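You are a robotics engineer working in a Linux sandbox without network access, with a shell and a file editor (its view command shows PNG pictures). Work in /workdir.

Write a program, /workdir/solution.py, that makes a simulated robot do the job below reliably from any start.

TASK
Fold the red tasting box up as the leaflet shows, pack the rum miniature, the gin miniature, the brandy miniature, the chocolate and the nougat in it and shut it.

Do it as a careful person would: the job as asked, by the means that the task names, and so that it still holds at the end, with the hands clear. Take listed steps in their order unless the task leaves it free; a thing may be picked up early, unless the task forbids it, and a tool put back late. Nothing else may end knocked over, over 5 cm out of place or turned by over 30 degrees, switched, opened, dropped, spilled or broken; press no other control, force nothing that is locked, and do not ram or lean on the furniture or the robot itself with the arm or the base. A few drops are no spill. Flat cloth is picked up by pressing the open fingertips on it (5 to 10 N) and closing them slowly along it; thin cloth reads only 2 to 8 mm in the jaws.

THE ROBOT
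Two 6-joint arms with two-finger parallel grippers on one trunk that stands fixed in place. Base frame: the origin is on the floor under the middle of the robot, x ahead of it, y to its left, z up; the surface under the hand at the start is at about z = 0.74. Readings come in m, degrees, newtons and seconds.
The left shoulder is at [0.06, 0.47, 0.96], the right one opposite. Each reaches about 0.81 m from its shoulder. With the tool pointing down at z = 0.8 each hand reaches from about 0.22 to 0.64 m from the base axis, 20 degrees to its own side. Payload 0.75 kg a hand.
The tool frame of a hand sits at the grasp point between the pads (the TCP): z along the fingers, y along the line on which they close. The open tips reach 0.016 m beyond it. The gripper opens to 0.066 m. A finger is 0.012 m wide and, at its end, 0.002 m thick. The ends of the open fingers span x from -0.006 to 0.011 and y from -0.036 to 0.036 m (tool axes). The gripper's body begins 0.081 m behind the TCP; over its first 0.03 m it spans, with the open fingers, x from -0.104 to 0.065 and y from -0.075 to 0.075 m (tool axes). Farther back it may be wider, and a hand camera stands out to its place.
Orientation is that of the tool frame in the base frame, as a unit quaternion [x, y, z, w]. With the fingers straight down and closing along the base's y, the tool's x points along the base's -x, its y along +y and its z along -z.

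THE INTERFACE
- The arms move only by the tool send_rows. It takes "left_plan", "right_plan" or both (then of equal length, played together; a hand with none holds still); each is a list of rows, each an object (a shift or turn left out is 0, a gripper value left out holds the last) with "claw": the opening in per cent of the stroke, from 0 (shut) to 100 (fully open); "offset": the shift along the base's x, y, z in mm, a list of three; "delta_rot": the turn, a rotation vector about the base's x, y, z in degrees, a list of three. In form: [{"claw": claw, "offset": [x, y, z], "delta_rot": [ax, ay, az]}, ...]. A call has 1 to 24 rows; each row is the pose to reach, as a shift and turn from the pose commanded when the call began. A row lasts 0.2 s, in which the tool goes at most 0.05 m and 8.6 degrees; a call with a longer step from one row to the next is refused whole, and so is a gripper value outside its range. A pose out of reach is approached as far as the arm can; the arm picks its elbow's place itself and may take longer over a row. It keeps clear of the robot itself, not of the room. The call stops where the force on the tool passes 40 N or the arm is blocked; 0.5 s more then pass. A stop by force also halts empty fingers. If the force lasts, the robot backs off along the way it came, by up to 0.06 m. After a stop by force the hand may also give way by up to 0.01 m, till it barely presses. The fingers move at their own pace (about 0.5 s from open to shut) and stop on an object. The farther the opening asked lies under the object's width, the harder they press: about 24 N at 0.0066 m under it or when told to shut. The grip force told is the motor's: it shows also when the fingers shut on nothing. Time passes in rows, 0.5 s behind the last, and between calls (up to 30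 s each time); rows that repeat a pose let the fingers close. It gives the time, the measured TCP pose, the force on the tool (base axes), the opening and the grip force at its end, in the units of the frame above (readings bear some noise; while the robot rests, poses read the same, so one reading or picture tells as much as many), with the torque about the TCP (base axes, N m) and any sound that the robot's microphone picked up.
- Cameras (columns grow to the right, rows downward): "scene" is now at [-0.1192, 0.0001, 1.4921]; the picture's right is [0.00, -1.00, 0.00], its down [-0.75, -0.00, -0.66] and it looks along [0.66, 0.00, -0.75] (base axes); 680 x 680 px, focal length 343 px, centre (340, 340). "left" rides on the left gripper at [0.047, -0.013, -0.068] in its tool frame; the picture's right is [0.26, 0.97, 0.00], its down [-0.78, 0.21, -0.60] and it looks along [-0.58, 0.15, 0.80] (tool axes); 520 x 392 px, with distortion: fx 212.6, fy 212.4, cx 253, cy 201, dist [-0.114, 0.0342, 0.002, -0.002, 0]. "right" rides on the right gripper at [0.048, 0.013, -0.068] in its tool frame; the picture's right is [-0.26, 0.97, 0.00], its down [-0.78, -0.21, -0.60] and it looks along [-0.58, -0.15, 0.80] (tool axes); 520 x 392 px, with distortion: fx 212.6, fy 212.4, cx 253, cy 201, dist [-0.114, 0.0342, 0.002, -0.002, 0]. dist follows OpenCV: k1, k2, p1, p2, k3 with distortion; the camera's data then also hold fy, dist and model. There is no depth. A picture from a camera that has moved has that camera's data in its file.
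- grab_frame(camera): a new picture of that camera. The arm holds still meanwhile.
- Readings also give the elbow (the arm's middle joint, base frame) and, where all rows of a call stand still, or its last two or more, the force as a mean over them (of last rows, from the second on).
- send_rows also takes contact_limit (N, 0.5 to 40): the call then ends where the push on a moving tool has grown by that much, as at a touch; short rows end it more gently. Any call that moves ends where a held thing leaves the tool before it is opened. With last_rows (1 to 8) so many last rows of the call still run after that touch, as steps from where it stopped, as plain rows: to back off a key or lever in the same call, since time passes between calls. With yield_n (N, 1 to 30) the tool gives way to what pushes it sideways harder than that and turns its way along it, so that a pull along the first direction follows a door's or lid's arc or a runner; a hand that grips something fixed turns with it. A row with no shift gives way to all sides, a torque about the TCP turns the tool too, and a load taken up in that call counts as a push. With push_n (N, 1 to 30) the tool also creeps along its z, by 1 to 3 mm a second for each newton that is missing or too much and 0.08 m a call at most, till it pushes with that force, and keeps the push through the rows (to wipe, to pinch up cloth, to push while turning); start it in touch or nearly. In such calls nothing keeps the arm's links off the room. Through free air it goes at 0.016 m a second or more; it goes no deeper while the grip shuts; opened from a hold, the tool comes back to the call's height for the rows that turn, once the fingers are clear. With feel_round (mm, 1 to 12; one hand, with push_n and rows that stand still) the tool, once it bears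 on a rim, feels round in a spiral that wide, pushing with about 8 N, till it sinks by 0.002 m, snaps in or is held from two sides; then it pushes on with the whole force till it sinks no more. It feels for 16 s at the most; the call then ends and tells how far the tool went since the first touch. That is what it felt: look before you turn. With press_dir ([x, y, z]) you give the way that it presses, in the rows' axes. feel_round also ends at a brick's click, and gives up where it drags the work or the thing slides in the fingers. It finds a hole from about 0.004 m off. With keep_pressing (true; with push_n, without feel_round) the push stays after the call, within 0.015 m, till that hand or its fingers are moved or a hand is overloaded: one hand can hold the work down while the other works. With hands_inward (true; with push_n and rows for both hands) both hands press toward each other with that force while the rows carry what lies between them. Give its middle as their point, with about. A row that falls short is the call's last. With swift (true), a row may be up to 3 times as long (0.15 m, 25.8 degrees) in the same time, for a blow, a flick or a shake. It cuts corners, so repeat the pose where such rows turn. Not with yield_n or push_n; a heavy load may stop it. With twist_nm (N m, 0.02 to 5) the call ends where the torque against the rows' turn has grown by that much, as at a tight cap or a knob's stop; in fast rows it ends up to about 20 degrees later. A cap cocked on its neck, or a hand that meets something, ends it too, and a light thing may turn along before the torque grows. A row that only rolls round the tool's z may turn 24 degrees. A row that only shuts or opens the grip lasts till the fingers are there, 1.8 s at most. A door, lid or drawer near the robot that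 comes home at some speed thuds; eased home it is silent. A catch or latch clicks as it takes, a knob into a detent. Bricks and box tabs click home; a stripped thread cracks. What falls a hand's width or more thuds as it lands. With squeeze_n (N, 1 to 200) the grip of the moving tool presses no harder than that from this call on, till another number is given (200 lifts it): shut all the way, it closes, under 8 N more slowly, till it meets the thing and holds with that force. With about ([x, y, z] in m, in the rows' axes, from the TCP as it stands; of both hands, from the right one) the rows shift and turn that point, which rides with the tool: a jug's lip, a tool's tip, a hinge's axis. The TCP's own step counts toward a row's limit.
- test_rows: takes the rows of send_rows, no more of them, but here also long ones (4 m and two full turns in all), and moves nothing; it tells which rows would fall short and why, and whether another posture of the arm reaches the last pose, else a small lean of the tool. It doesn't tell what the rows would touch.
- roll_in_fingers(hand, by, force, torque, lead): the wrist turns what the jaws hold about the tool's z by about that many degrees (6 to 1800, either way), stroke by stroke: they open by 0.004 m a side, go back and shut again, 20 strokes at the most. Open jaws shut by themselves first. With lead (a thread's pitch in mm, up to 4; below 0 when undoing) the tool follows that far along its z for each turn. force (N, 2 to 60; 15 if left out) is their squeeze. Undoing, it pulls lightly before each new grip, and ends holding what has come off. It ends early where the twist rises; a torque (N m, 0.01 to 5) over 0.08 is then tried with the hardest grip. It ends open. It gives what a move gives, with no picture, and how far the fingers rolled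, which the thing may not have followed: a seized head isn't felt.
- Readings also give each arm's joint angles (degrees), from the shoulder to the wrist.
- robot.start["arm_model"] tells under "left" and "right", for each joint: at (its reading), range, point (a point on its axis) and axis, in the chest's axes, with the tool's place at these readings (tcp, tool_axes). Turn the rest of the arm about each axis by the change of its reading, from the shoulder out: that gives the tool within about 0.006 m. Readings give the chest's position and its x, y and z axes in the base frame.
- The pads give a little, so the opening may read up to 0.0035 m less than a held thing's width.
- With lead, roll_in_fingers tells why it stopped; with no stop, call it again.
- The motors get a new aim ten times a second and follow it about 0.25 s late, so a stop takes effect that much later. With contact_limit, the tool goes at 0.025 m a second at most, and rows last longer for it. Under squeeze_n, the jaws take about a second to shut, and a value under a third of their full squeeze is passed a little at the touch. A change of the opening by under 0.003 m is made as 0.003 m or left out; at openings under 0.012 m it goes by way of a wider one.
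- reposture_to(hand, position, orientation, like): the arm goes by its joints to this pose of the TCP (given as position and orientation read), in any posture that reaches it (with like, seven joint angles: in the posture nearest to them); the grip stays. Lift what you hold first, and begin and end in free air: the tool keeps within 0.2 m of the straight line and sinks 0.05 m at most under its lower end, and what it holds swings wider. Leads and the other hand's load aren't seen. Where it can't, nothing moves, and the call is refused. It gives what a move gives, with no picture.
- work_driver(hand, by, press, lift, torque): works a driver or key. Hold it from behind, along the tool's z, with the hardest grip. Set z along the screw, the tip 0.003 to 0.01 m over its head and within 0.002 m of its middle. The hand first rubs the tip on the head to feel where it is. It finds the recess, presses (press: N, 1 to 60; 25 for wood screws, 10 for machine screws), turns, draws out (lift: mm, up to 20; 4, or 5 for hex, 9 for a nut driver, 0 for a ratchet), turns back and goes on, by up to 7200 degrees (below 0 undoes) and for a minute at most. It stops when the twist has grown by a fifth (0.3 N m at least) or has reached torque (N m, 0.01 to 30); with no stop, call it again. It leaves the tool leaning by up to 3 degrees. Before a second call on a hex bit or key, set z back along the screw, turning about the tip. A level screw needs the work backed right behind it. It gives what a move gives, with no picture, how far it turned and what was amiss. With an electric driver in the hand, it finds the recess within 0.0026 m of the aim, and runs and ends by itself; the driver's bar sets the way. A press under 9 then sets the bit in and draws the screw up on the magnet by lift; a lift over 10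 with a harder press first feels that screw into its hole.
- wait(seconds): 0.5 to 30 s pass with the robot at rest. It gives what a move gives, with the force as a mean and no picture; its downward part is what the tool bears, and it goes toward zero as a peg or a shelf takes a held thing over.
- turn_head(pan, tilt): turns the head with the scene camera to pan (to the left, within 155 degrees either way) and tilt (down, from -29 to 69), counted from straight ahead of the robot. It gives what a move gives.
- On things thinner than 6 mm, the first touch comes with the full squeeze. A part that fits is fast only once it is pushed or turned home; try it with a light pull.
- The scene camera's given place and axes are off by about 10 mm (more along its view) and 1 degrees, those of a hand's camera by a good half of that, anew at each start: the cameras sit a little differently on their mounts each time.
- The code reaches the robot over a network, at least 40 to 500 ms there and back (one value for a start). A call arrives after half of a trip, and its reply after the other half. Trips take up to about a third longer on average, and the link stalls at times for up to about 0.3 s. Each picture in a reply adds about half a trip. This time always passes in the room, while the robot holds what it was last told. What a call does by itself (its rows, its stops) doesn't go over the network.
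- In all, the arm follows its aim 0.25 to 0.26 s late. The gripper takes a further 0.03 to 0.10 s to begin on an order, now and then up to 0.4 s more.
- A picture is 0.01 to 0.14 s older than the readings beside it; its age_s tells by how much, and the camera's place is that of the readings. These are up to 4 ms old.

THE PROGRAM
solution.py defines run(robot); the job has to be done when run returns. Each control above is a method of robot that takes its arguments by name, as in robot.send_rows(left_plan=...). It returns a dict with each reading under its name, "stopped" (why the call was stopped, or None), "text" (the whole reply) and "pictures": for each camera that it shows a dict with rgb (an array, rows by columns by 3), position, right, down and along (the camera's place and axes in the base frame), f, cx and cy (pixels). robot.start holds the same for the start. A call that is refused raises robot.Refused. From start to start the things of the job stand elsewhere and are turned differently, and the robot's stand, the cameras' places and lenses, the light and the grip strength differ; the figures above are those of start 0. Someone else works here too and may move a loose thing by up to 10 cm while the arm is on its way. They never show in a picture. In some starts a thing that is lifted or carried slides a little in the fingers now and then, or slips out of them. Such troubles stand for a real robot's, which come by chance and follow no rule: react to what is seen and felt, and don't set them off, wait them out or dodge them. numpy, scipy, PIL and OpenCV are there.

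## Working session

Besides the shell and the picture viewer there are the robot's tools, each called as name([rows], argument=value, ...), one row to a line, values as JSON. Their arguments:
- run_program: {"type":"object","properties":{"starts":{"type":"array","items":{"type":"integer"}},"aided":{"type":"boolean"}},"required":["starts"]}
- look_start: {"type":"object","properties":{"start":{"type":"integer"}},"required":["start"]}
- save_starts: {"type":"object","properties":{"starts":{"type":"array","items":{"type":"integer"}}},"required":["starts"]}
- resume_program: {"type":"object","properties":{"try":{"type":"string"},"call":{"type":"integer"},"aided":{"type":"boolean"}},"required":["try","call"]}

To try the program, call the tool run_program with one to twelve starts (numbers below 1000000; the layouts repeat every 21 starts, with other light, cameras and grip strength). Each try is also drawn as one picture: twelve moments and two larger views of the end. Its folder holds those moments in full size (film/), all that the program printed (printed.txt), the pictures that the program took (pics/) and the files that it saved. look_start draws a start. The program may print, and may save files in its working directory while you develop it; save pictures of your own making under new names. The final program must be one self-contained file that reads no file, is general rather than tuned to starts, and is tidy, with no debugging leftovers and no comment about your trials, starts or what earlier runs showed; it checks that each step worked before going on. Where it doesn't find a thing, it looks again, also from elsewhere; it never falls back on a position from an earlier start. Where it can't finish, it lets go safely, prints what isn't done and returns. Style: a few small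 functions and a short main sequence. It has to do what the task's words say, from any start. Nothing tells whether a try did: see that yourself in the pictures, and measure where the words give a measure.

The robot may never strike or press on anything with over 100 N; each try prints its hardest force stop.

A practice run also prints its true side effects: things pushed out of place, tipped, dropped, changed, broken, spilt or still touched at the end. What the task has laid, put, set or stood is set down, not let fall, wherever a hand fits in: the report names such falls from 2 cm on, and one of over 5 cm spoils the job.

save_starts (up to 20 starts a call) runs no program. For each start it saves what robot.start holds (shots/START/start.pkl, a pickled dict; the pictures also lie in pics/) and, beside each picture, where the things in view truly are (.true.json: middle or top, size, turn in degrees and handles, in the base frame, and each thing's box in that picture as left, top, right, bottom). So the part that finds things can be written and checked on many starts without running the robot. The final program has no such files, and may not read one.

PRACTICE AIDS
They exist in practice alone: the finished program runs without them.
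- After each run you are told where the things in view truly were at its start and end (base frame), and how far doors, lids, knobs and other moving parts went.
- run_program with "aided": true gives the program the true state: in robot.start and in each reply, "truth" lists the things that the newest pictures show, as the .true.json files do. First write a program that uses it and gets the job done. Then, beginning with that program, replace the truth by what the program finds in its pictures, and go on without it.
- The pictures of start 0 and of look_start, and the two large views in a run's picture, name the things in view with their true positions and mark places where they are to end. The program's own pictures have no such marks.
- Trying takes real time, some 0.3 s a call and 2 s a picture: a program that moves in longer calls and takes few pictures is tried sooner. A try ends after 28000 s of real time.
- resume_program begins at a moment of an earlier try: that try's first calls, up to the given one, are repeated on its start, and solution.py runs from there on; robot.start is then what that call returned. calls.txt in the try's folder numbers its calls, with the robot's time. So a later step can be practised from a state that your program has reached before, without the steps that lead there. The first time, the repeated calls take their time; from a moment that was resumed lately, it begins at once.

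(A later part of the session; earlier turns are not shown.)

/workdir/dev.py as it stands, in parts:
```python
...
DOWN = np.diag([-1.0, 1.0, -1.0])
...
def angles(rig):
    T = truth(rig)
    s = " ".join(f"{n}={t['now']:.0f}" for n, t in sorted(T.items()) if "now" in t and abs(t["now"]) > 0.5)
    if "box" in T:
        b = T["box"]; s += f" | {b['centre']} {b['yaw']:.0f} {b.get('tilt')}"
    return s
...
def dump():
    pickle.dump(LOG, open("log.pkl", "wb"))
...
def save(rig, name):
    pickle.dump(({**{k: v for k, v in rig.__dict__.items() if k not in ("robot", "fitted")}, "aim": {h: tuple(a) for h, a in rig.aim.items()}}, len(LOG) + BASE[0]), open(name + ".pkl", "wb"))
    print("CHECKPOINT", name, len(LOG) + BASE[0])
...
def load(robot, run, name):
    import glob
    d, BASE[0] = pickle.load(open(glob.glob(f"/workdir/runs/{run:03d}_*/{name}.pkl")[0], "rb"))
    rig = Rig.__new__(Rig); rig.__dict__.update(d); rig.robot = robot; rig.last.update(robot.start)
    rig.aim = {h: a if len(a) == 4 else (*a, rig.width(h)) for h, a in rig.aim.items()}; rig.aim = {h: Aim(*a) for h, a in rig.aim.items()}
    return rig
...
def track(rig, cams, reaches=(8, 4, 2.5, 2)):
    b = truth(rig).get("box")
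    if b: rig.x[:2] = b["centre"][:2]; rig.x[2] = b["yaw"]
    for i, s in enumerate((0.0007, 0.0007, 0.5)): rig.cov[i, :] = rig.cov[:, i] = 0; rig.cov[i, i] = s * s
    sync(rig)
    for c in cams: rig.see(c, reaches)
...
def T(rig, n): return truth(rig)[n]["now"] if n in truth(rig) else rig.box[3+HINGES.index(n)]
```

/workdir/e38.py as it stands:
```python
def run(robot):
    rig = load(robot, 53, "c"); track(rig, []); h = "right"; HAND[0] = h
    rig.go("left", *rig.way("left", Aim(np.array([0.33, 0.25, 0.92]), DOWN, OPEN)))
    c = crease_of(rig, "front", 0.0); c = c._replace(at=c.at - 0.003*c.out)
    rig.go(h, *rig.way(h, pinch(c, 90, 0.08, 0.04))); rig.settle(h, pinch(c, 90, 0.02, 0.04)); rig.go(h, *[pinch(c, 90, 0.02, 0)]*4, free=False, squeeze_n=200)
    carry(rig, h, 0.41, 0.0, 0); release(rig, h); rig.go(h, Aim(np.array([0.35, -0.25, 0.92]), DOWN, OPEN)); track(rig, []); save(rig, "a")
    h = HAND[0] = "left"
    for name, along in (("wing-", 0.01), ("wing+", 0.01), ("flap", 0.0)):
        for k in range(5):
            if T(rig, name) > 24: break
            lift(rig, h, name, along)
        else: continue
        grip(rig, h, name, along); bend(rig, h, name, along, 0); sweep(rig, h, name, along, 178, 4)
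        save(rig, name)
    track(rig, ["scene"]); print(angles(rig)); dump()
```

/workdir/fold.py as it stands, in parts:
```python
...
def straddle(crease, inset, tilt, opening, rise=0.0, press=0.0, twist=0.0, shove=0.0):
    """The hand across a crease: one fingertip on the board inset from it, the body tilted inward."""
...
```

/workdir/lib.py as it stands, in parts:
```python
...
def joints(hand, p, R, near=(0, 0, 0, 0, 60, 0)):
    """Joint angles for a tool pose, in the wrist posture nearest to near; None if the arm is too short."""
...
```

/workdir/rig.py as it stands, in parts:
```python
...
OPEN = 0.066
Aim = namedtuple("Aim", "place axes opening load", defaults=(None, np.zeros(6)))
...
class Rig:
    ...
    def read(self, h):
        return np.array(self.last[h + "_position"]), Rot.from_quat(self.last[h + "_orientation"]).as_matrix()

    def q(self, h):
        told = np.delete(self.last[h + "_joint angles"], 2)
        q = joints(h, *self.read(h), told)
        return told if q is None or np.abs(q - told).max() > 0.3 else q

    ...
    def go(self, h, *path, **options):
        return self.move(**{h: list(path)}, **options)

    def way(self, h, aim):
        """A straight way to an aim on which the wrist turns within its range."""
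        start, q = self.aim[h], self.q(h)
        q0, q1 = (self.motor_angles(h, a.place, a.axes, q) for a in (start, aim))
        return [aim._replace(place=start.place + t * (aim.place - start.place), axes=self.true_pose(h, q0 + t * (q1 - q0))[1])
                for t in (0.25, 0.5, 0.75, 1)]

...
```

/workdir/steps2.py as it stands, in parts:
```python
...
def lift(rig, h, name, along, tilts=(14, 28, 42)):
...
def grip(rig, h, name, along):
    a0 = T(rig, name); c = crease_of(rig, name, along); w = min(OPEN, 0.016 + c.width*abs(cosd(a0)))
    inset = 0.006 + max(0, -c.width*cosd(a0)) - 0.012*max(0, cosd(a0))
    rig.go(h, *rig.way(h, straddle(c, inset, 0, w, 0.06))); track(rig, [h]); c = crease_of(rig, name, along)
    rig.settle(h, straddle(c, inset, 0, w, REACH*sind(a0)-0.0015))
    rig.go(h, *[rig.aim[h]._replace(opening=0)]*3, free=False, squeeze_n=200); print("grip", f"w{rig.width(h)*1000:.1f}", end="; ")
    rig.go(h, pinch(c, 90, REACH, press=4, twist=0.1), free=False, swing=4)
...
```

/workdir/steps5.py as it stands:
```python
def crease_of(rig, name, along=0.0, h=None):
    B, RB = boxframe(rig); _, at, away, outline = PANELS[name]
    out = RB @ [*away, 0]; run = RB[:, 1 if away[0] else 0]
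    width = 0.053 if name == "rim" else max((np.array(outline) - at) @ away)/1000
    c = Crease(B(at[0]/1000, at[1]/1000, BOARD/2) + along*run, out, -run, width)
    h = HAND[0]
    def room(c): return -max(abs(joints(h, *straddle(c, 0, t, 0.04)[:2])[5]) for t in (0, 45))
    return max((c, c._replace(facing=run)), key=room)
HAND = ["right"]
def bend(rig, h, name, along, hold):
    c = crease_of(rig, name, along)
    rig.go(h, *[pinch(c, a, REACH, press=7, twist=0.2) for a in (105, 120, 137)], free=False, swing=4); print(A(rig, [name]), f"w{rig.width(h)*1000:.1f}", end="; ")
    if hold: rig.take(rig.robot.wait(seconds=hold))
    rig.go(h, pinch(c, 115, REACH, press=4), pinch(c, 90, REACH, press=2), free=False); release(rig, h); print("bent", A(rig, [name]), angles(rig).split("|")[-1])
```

resume_program(try="053_start8", call=264, aided=true)

```text
start 8: the program crashed; ended at 560 s after 1 calls; force stops 1, the hardest at 44 N; side effects: none; picture: runs/054_start8/film.png
truly, at the start (base frame, m): red tasting box middle [0.461, -0.058, 0.741], turned 7.0 degrees; rum miniature middle [0.403, -0.472, 0.75], turned -166.0 degrees; red tasting box inside top [0.46, -0.056, 0.743], turned 7.0 degrees; gin miniature middle [0.594, -0.274, 0.75], turned -63.0 degrees; brandy miniature middle [0.32, -0.268, 0.75], turned 177.0 degrees; chocolate middle [0.566, 0.335, 0.749], turned 4.0 degrees; nougat middle [0.46, 0.41, 0.749], turned 108.0 degrees; red tasting box left front ear middle [0.348, -0.175, 0.741], turned to -0.0 degrees (shut 90.0, open 0.0); red tasting box left back ear middle [0.324, 0.026, 0.741], turned to 0.0 degrees (shut 90.0, open 0.0); red tasting box left lid wing middle [0.322, 0.126, 0.741], turned to 0.0 degrees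 (shut 90.0, open 0.0); red tasting box inner wall middle [0.479, -0.212, 0.741], turned to -0.0 degrees (shut 90.0, open 0.0); red tasting box wall top middle [0.476, -0.185, 0.741], turned to -0.0 degrees (shut 90.0, open 0.0); red tasting box back wall middle [0.449, 0.042, 0.741], turned to -0.0 degrees (shut 90.0, open 0.0); red tasting box lid middle [0.437, 0.137, 0.741], turned to 0.0 degrees (shut 90.0, open 0.0); red tasting box front wall middle [0.473, -0.158, 0.741], turned to -0.0 degrees (shut 90.0, open 0.0); red tasting box left side middle [0.336, -0.073, 0.741], turned to 0.0 degrees (shut 90.0, open 0.0)
truly, at the end (base frame, m): red tasting box middle [0.364, 0.028, 0.742], turned 0.0 degrees; rum miniature middle [0.403, -0.472, 0.75], turned -166.0 degrees; red tasting box inside top [0.364, 0.03, 0.743], turned 0.0 degrees; gin miniature middle [0.594, -0.274, 0.75], turned -63.0 degrees; brandy miniature middle [0.287, -0.292, 0.75], turned -122.0 degrees; chocolate middle [0.566, 0.335, 0.749], turned 4.0 degrees; nougat middle [0.46, 0.41, 0.749], turned 108.0 degrees; red tasting box wall top middle [0.364, -0.046, 0.79], turned to 80.2 degrees (shut 90.0, open 0.0); red tasting box inner wall middle [0.364, -0.042, 0.767], turned to 98.9 degrees (shut 90.0, open 0.0); red tasting box front wall middle [0.364, -0.049, 0.766], turned to 89.5 degrees (shut 90.0, open 0.0); red tasting box right side middle [0.466, 0.027, 0.766], turned to 88.8 degrees (shut 90.0, open 0.0); red tasting box left front ear middle [0.291, -0.045, 0.766], turned to 89.6 degrees (shut 90.0, open 0.0); red tasting box right back ear middle [0.44, 0.103, 0.766], turned to 85.4 degrees (shut 90.0, open 0.0); red tasting box lid middle [0.366, 0.224, 0.741], turned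 to 0.0 degrees (shut 90.0, open 0.0); red tasting box left lid wing middle [0.251, 0.228, 0.742], turned to 0.0 degrees (shut 90.0, open 0.0); red tasting box lid flap middle [0.366, 0.315, 0.742], turned to 0.1 degrees (shut 90.0, open 0.0)
truly, parts that move: red tasting box left front ear turns from 90 (shut) to 0 (open) degrees: -0 at the start, -0 to 90.1 on the way, 89.6 at the end; red tasting box left back ear turns from 90 (shut) to 0 (open) degrees: 0 at the start, 0 to 84.4 on the way, 84.4 at the end; red tasting box left lid wing turns from 90 (shut) to 0 (open) degrees: 0 at the start, 0 to 0 on the way, 0 at the end; red tasting box inner wall turns from 90 (shut) to 0 (open) degrees: -0 at the start, -0 to 124.1 on the way, 98.9 at the end; red tasting box wall top turns from 90 (shut) to 0 (open) degrees: -0 at the start, -0 to 80.2 on the way, 80.2 at the end; red tasting box back wall turns from 90 (shut) to 0 (open) degrees: -0 at the start, -0.1 to -0 on the way, -0 at the end; red tasting box lid turns from 90 (shut) to 0 (open) degrees: 0 at the start, 0 to 0.1 on the way, 0 at the end; red tasting box front wall turns from 90 (shut) to 0 (open) degrees: -0 at the start, -0 to 90.6 on the way, 89.5 at the end
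Traceback (most recent call last):
  File "solution.py", line 801, in run
    c = crease_of(rig, "front", 0.0); c = c._replace(at=c.at - 0.003*c.out)
  File "solution.py", line 791, in crease_of
    return max((c, c._replace(facing=run)), key=room)
  File "solution.py", line 790, in room
    def room(c): return -max(abs(joints(h, *straddle(c, 0, t, 0.04)[:2])[5]) for t in (0, 45))
                         ~~~^^^^^^^^^^^^^^^^^^^^^^^^^^^^^^^^^^^^^^^^^^^^^^^^^^^^^^^^^^^^^^^^^^
  File "solution.py", line 790, in <genexpr>
    def room(c): return -max(abs(joints(h, *straddle(c, 0, t, 0.04)[:2])[5]) for t in (0, 45))
                                 ~~~~~~~~~~~~~~~~~~~~~~~~~~~~~~~~~~~~~~~^^^
TypeError: 'NoneType' object is not subscriptable
```

```bash
cd /workdir && python3 - <<'E'
s=open('steps5.py').read()
s=s.replace("""    def room(c): return -max(abs(joints(h, *straddle(c, 0, t, 0.04)[:2])[5]) for t in (0, 45))""","""    def room(c): return -max([abs(q[5]) for t in (0, 45) for q in [joints(h, *straddle(c, 0, t, 0.04)[:2])] if q is not None] + [0])""")
open('steps5.py','w').write(s)
E
./mk steps.py steps2.py steps3.py steps5.py e38.py && echo ok
```

```text
ok
```

resume_program(try="053_start8", call=264, aided=true)

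```text
start 8: the program crashed; ended at 675 s after 64 calls; force stops 1, the hardest at 40 N; side effects: none; picture: runs/055_start8/film.png
truly, at the start (base frame, m): red tasting box middle [0.461, -0.058, 0.741], turned 7.0 degrees; rum miniature middle [0.403, -0.472, 0.75], turned -166.0 degrees; red tasting box inside top [0.46, -0.056, 0.743], turned 7.0 degrees; gin miniature middle [0.594, -0.274, 0.75], turned -63.0 degrees; brandy miniature middle [0.32, -0.268, 0.75], turned 177.0 degrees; chocolate middle [0.566, 0.335, 0.749], turned 4.0 degrees; nougat middle [0.46, 0.41, 0.749], turned 108.0 degrees; red tasting box left front ear middle [0.348, -0.175, 0.741], turned to -0.0 degrees (shut 90.0, open 0.0); red tasting box left back ear middle [0.324, 0.026, 0.741], turned to 0.0 degrees (shut 90.0, open 0.0); red tasting box left lid wing middle [0.322, 0.126, 0.741], turned to 0.0 degrees (shut 90.0, open 0.0); red tasting box inner wall middle [0.479, -0.212, 0.741], turned to -0.0 degrees (shut 90.0, open 0.0); red tasting box wall top middle [0.476, -0.185, 0.741], turned to -0.0 degrees (shut 90.0, open 0.0); red tasting box back wall middle [0.449, 0.042, 0.741], turned to -0.0 degrees (shut 90.0, open 0.0); red tasting box lid middle [0.437, 0.137, 0.741], turned to 0.0 degrees (shut 90.0, open 0.0); red tasting box front wall middle [0.473, -0.158, 0.741], turned to -0.0 degrees (shut 90.0, open 0.0); red tasting box left side middle [0.336, -0.073, 0.741], turned to 0.0 degrees (shut 90.0, open 0.0)
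truly, at the end (base frame, m): red tasting box middle [0.458, -0.024, 0.742], turned -18.0 degrees; rum miniature middle [0.403, -0.472, 0.75], turned -166.0 degrees; red tasting box inside top [0.458, -0.023, 0.743], turned -18.0 degrees; gin miniature middle [0.594, -0.274, 0.75], turned -63.0 degrees; brandy miniature middle [0.287, -0.292, 0.75], turned -122.0 degrees; chocolate middle [0.566, 0.335, 0.749], turned 4.0 degrees; nougat middle [0.46, 0.41, 0.749], turned 108.0 degrees; red tasting box lid middle [0.518, 0.163, 0.742], turned to -0.0 degrees (shut 90.0, open 0.0); red tasting box lid flap middle [0.546, 0.249, 0.742], turned to 0.1 degrees (shut 90.0, open 0.0); red tasting box right lid wing middle [0.629, 0.13, 0.742], turned to 0.7 degrees (shut 90.0, open 0.0); red tasting box left lid wing middle [0.424, 0.196, 0.76], turned to 81.0 degrees (shut 90.0, open 0.0); red tasting box back wall middle [0.489, 0.072, 0.742], turned to 0.0 degrees (shut 90.0, open 0.0); red tasting box right back ear middle [0.552, 0.024, 0.766], turned to 85.3 degrees (shut 90.0, open 0.0); red tasting box left back ear middle [0.41, 0.071, 0.766], turned to 84.3 degrees (shut 90.0, open 0.0); red tasting box wall top middle [0.435, -0.094, 0.79], turned to 78.1 degrees (shut 90.0, open 0.0); red tasting box front wall middle [0.434, -0.097, 0.766], turned to 89.5 degrees (shut 90.0, open 0.0)
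truly, parts that move: red tasting box left front ear turns from 90 (shut) to 0 (open) degrees: -0 at the start, -0 to -0 on the way, -0 at the end; red tasting box left back ear turns from 90 (shut) to 0 (open) degrees: 0 at the start, 0 to 84.4 on the way, 84.3 at the end; red tasting box left lid wing turns from 90 (shut) to 0 (open) degrees: 0 at the start, 0 to 140.6 on the way, 81 at the end; red tasting box inner wall turns from 90 (shut) to 0 (open) degrees: -0 at the start, -0 to 100.8 on the way, 100.8 at the end; red tasting box wall top turns from 90 (shut) to 0 (open) degrees: -0 at the start, -0 to 80.2 on the way, 78.1 at the end; red tasting box back wall turns from 90 (shut) to 0 (open) degrees: -0 at the start, -1 to 0.1 on the way, 0 at the end; red tasting box lid turns from 90 (shut) to 0 (open) degrees: 0 at the start, -0.1 to 0.2 on the way, -0 at the end; red tasting box front wall turns from 90 (shut) to 0 (open) degrees: -0 at the start, -0 to 89.6 on the way, 89.5 at the end
carried  [0.418, 0.001, 0.748] 0 1
CHECKPOINT a 275
wing-: w41 18; w37 31; w37 45; STOP stopped in row 5 (left hand): the held thing left the tool; the comman []
-> 22  [0.433, -0.002, 0.742] 0 0
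wing-: w35 36; w35 50; w35 65; -> 64  [0.421, -0.004, 0.742] -1 0
grip w2.0; 136 w2.0; bent 71  [0.423, -0.009, 0.742] -1 0
88 w48/50 g0 27.0; 121 w27/29 g0 25.4; 133 w22/22 g0 15.7; 139 w18/13 g29 34.0; D=33 held 139; STOP stopped in row 3 (left hand): the force on the tool passed its limit a []
-> 141  [0.422, -0.01, 0.742] -1 0
CHECKPOINT wing- 326
Traceback (most recent call last):
  File "solution.py", line 808, in run
    lift(rig, h, name, along)
    ~~~~^^^^^^^^^^^^^^^^^^^^^
  File "solution.py", line 668, in lift
    rig.settle(h, straddle(c, 0.005, low/2, w, 0.004))
    ~~~~~~~~~~^^^^^^^^^^^^^^^^^^^^^^^^^^^^^^^^^^^^^^^^
  File "solution.py", line 453, in settle
    self.go(h, aim, step=0.006, swing=2)
    ~~~~~~~^^^^^^^^^^^^^^^^^^^^^^^^^^^^^
  File "solution.py", line 442, in go
    return self.move(**{h: list(path)}, **options)
           ~~~~~~~~~^^^^^^^^^^^^^^^^^^^^^^^^^^^^^^
  File "solution.py", line 432, in move
    plans = {h: self.rows(h, path, step, swing) for h, path in zip(HANDS, (left, right)) if path}
                ~~~~~~~~~^^^^^^^^^^^^^^^^^^^^^^
  File "solution.py", line 399, in rows
    q = self.motor_angles(h, place, spun(t * rv) @ last.axes, q0)
  File "solution.py", line 384, in motor_angles
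    raise Failed(f"the {h} hand can't reach {np.round(p, 3)}")
<run_path>.Failed: the left hand can't reach [0.586 0.166 0.774]
```

```bash
cd /workdir
cat > e39.py <<'E'
def run(robot):
    rig = load(robot, 55, "a"); track(rig, [])
    h = HAND[0] = "left"
    for name, along in (("wing-", 0.01), ("flap", 0.0), ("wing+", 0.01)):
        for k in range(5):
            if T(rig, name) > 20: break
            lift(rig, h, name, along)
        else: continue
        grip(rig, h, name, along); bend(rig, h, name, along, 8)
        save(rig, name)
    rig.go(h, *rig.way(h, Aim(np.array([0.33, 0.25, 0.92]), DOWN, OPEN))); save(rig, "c")
    track(rig, ["scene"]); print(angles(rig)); dump()
E
./mk steps.py steps2.py steps3.py steps5.py e39.py && echo ok
```

```text
ok
```

resume_program(try="055_start8", call=275, aided=true)

```text
start 8: the program ran to its end; ended at 806 s after 108 calls; force stops 0; side effects: none; picture: runs/056_start8/film.png
truly, at the start (base frame, m): red tasting box middle [0.461, -0.058, 0.741], turned 7.0 degrees; rum miniature middle [0.403, -0.472, 0.75], turned -166.0 degrees; red tasting box inside top [0.46, -0.056, 0.743], turned 7.0 degrees; gin miniature middle [0.594, -0.274, 0.75], turned -63.0 degrees; brandy miniature middle [0.32, -0.268, 0.75], turned 177.0 degrees; chocolate middle [0.566, 0.335, 0.749], turned 4.0 degrees; nougat middle [0.46, 0.41, 0.749], turned 108.0 degrees; red tasting box left front ear middle [0.348, -0.175, 0.741], turned to -0.0 degrees (shut 90.0, open 0.0); red tasting box left back ear middle [0.324, 0.026, 0.741], turned to 0.0 degrees (shut 90.0, open 0.0); red tasting box left lid wing middle [0.322, 0.126, 0.741], turned to 0.0 degrees (shut 90.0, open 0.0); red tasting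 box inner wall middle [0.479, -0.212, 0.741], turned to -0.0 degrees (shut 90.0, open 0.0); red tasting box wall top middle [0.476, -0.185, 0.741], turned to -0.0 degrees (shut 90.0, open 0.0); red tasting box back wall middle [0.449, 0.042, 0.741], turned to -0.0 degrees (shut 90.0, open 0.0); red tasting box lid middle [0.437, 0.137, 0.741], turned to 0.0 degrees (shut 90.0, open 0.0); red tasting box front wall middle [0.473, -0.158, 0.741], turned to -0.0 degrees (shut 90.0, open 0.0); red tasting box left side middle [0.336, -0.073, 0.741], turned to 0.0 degrees (shut 90.0, open 0.0)
truly, at the end (base frame, m): red tasting box middle [0.449, -0.013, 0.741], turned 2.0 degrees; rum miniature middle [0.403, -0.472, 0.75], turned -166.0 degrees; red tasting box inside top [0.449, -0.011, 0.743], turned 2.0 degrees; gin miniature middle [0.594, -0.274, 0.75], turned -63.0 degrees; brandy miniature middle [0.287, -0.292, 0.75], turned -122.0 degrees; chocolate middle [0.566, 0.335, 0.749], turned 4.0 degrees; nougat middle [0.46, 0.41, 0.749], turned 108.0 degrees; red tasting box left lid wing middle [0.343, 0.183, 0.76], turned to 81.3 degrees (shut 90.0, open 0.0); red tasting box lid flap middle [0.441, 0.257, 0.761], turned to 81.6 degrees (shut 90.0, open 0.0); red tasting box lid middle [0.443, 0.183, 0.742], turned to -0.1 degrees (shut 90.0, open 0.0); red tasting box wall top middle [0.451, -0.087, 0.79], turned to 78.1 degrees (shut 90.0, open 0.0); red tasting box front wall middle [0.451, -0.09, 0.766], turned to 89.5 degrees (shut 90.0, open 0.0); red tasting box inner wall middle [0.451, -0.083, 0.767], turned to 100.9 degrees (shut 90.0, open 0.0); red tasting box back wall middle [0.446, 0.088, 0.742], turned to 0.1 degrees (shut 90.0, open 0.0);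 red tasting box right lid wing middle [0.543, 0.189, 0.76], turned to 80.1 degrees (shut 90.0, open 0.0); red tasting box left side middle [0.347, -0.016, 0.766], turned to 88.8 degrees (shut 90.0, open 0.0)
truly, parts that move: red tasting box left front ear turns from 90 (shut) to 0 (open) degrees: -0 at the start, -0 to -0 on the way, -0 at the end; red tasting box left back ear turns from 90 (shut) to 0 (open) degrees: 0 at the start, 0 to 84.4 on the way, 84.1 at the end; red tasting box left lid wing turns from 90 (shut) to 0 (open) degrees: 0 at the start, 0 to 137.9 on the way, 81.3 at the end; red tasting box inner wall turns from 90 (shut) to 0 (open) degrees: -0 at the start, -0 to 100.9 on the way, 100.9 at the end; red tasting box wall top turns from 90 (shut) to 0 (open) degrees: -0 at the start, -0 to 80.2 on the way, 78.1 at the end; red tasting box back wall turns from 90 (shut) to 0 (open) degrees: -0 at the start, -1 to 0.1 on the way, 0.1 at the end; red tasting box lid turns from 90 (shut) to 0 (open) degrees: 0 at the start, -0.5 to 0.4 on the way, -0.1 at the end; red tasting box front wall turns from 90 (shut) to 0 (open) degrees: -0 at the start, -0 to 89.6 on the way, 89.5 at the end
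wing-: w42 18; w38 31; w37 45; STOP stopped in row 5 (left hand): the held thing left the tool; the comman []
-> 22  [0.429, 0.0, 0.742] 0 0
grip w17.5; 137 w2.0; bent 82  [0.433, 0.003, 0.742] 1 0
CHECKPOINT wing- 302
flap: w43 18; w37 30; w37 44; -> 17  [0.435, -0.01, 0.741] 0 0
flap: w37 32; w36 46; w36 60; -> 39  [0.436, -0.017, 0.742] 0 0
grip w10.9; 138 w2.0; bent 82  [0.443, -0.015, 0.741] 0 0
CHECKPOINT flap 341
wing+: w41 18; w37 31; w37 44; STOP stopped in row 3 (left hand): the held thing left the tool; the comman []
-> 17  [0.436, -0.015, 0.742] 1 0
wing+: w37 32; w36 46; w35 60; -> 56  [0.454, -0.018, 0.742] 2 0
grip w2.0; 135 w2.0; bent 80  [0.449, -0.013, 0.741] 2 0
CHECKPOINT wing+ 381
CHECKPOINT c 382
flap=82 front=90 inner=101 rim=78 side-=89 wing+=80 wing-=81 | [0.449, -0.013, 0.741] 2 0
```

```bash
cd /workdir
python3 - <<'E'
import json,glob
from collections import defaultdict
S=defaultdict(set)
for s in range(21):
    for f in glob.glob(f'shots/{s}/pics/*scene.true.json'):
        T=json.load(open(f))
        T=T if isinstance(T,list) else T.get('things',T)
        for t in T:
            if 'size' in t: S[t['name']].add(tuple(t['size']))
            if s==8 and ('mini' in t['name'] or 'choc' in t['name'] or 'inside' in t['name']): print(t)
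for k,v in S.items(): print(k,v)
E
python3 - <<'E'
import cv2
cv2.imwrite('/workdir/v/a.png', cv2.resize(cv2.imread('/workdir/shots/8/pics/000_scene.png')[230:470,120:560],None,fx=3,fy=3,interpolation=cv2.INTER_CUBIC))
E
```

```text
{'name': 'rum miniature', 'centre': [0.403, -0.472, 0.75], 'size': [0.042, 0.093, 0.02], 'yaw': -166.0, 'tilt': 0, 'foot_top_z': [0.74, 0.76], 'box': [469, 332, 502, 351]}
{'name': 'red tasting box inside', 'top': [0.46, -0.056, 0.743], 'size': [0.176, 0.116], 'yaw': 7.0}
{'name': 'gin miniature', 'centre': [0.594, -0.274, 0.75], 'size': [0.042, 0.093, 0.02], 'yaw': -63.0, 'tilt': 0, 'foot_top_z': [0.74, 0.76], 'box': [399, 285, 423, 309]}
{'name': 'brandy miniature', 'centre': [0.32, -0.268, 0.75], 'size': [0.042, 0.093, 0.02], 'yaw': 177.0, 'tilt': 0, 'foot_top_z': [0.74, 0.76], 'box': [406, 358, 442, 374]}
{'name': 'chocolate', 'centre': [0.566, 0.335, 0.749], 'size': [0.085, 0.036, 0.019], 'yaw': 4.0, 'tilt': 0, 'foot_top_z': [0.74, 0.759], 'box': [214, 294, 229, 318]}
red tasting box {(0.203, 0.153, 0.003)}
rum miniature {(0.042, 0.093, 0.02)}
red tasting box inside {(0.176, 0.116)}
gin miniature {(0.042, 0.093, 0.02)}
brandy miniature {(0.042, 0.093, 0.02)}
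chocolate {(0.085, 0.036, 0.019)}
nougat {(0.085, 0.036, 0.019)}
```

View /workdir/v/a.png

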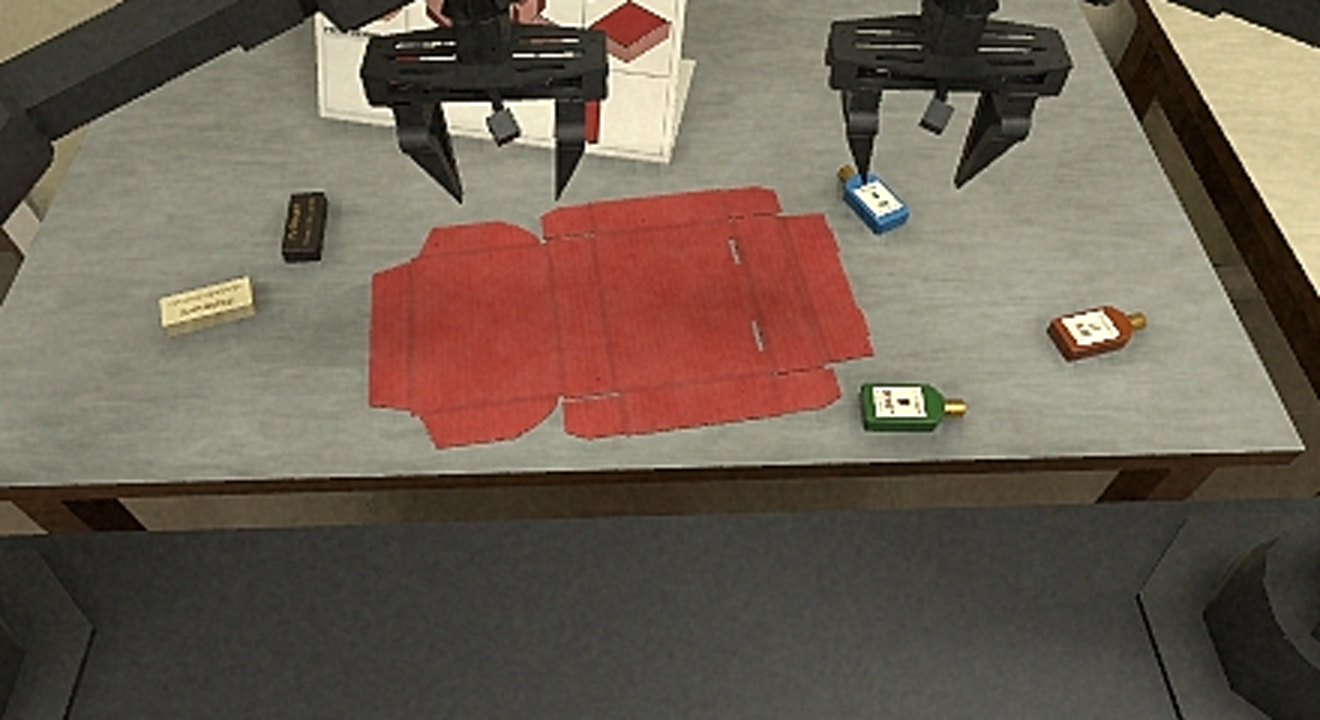

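```bash
cd /workdir && ls && cat mk
```

```text
__pycache__
an1.py
an2.py
an3.py
an4.py
dev.py
dry.py
e1.py
e10.py
e11.py
e12.py
e13.py
e14.py
e15.py
e16.py
e17.py
e18.py
e19.py
e2.py
e20.py
e21.py
e22.py
e23.py
e24.py
e25.py
e26.py
e27.py
e28.py
e29.py
e3.py
e30.py
e31.py
e32.py
e33.py
e34.py
e35.py
e36.py
e37.py
e38.py
e39.py
e4.py
e5.py
e6.py
e7.py
e8.py
e9.py
err19.pkl
ffit.py
fold.py
kin.py
lay.py
lib.py
mk
pics
rig.py
runs
sheet.py
shots
solution.py
start0
steps.py
steps2.py
steps3.py
steps4.py
steps5.py
tfit.py
tmpl.py
v
vis.py
#!/bin/sh
cd /workdir; cat lib.py vis.py rig.py fold.py dev.py "$@" > solution.py; python3 -m py_compile solution.py
```

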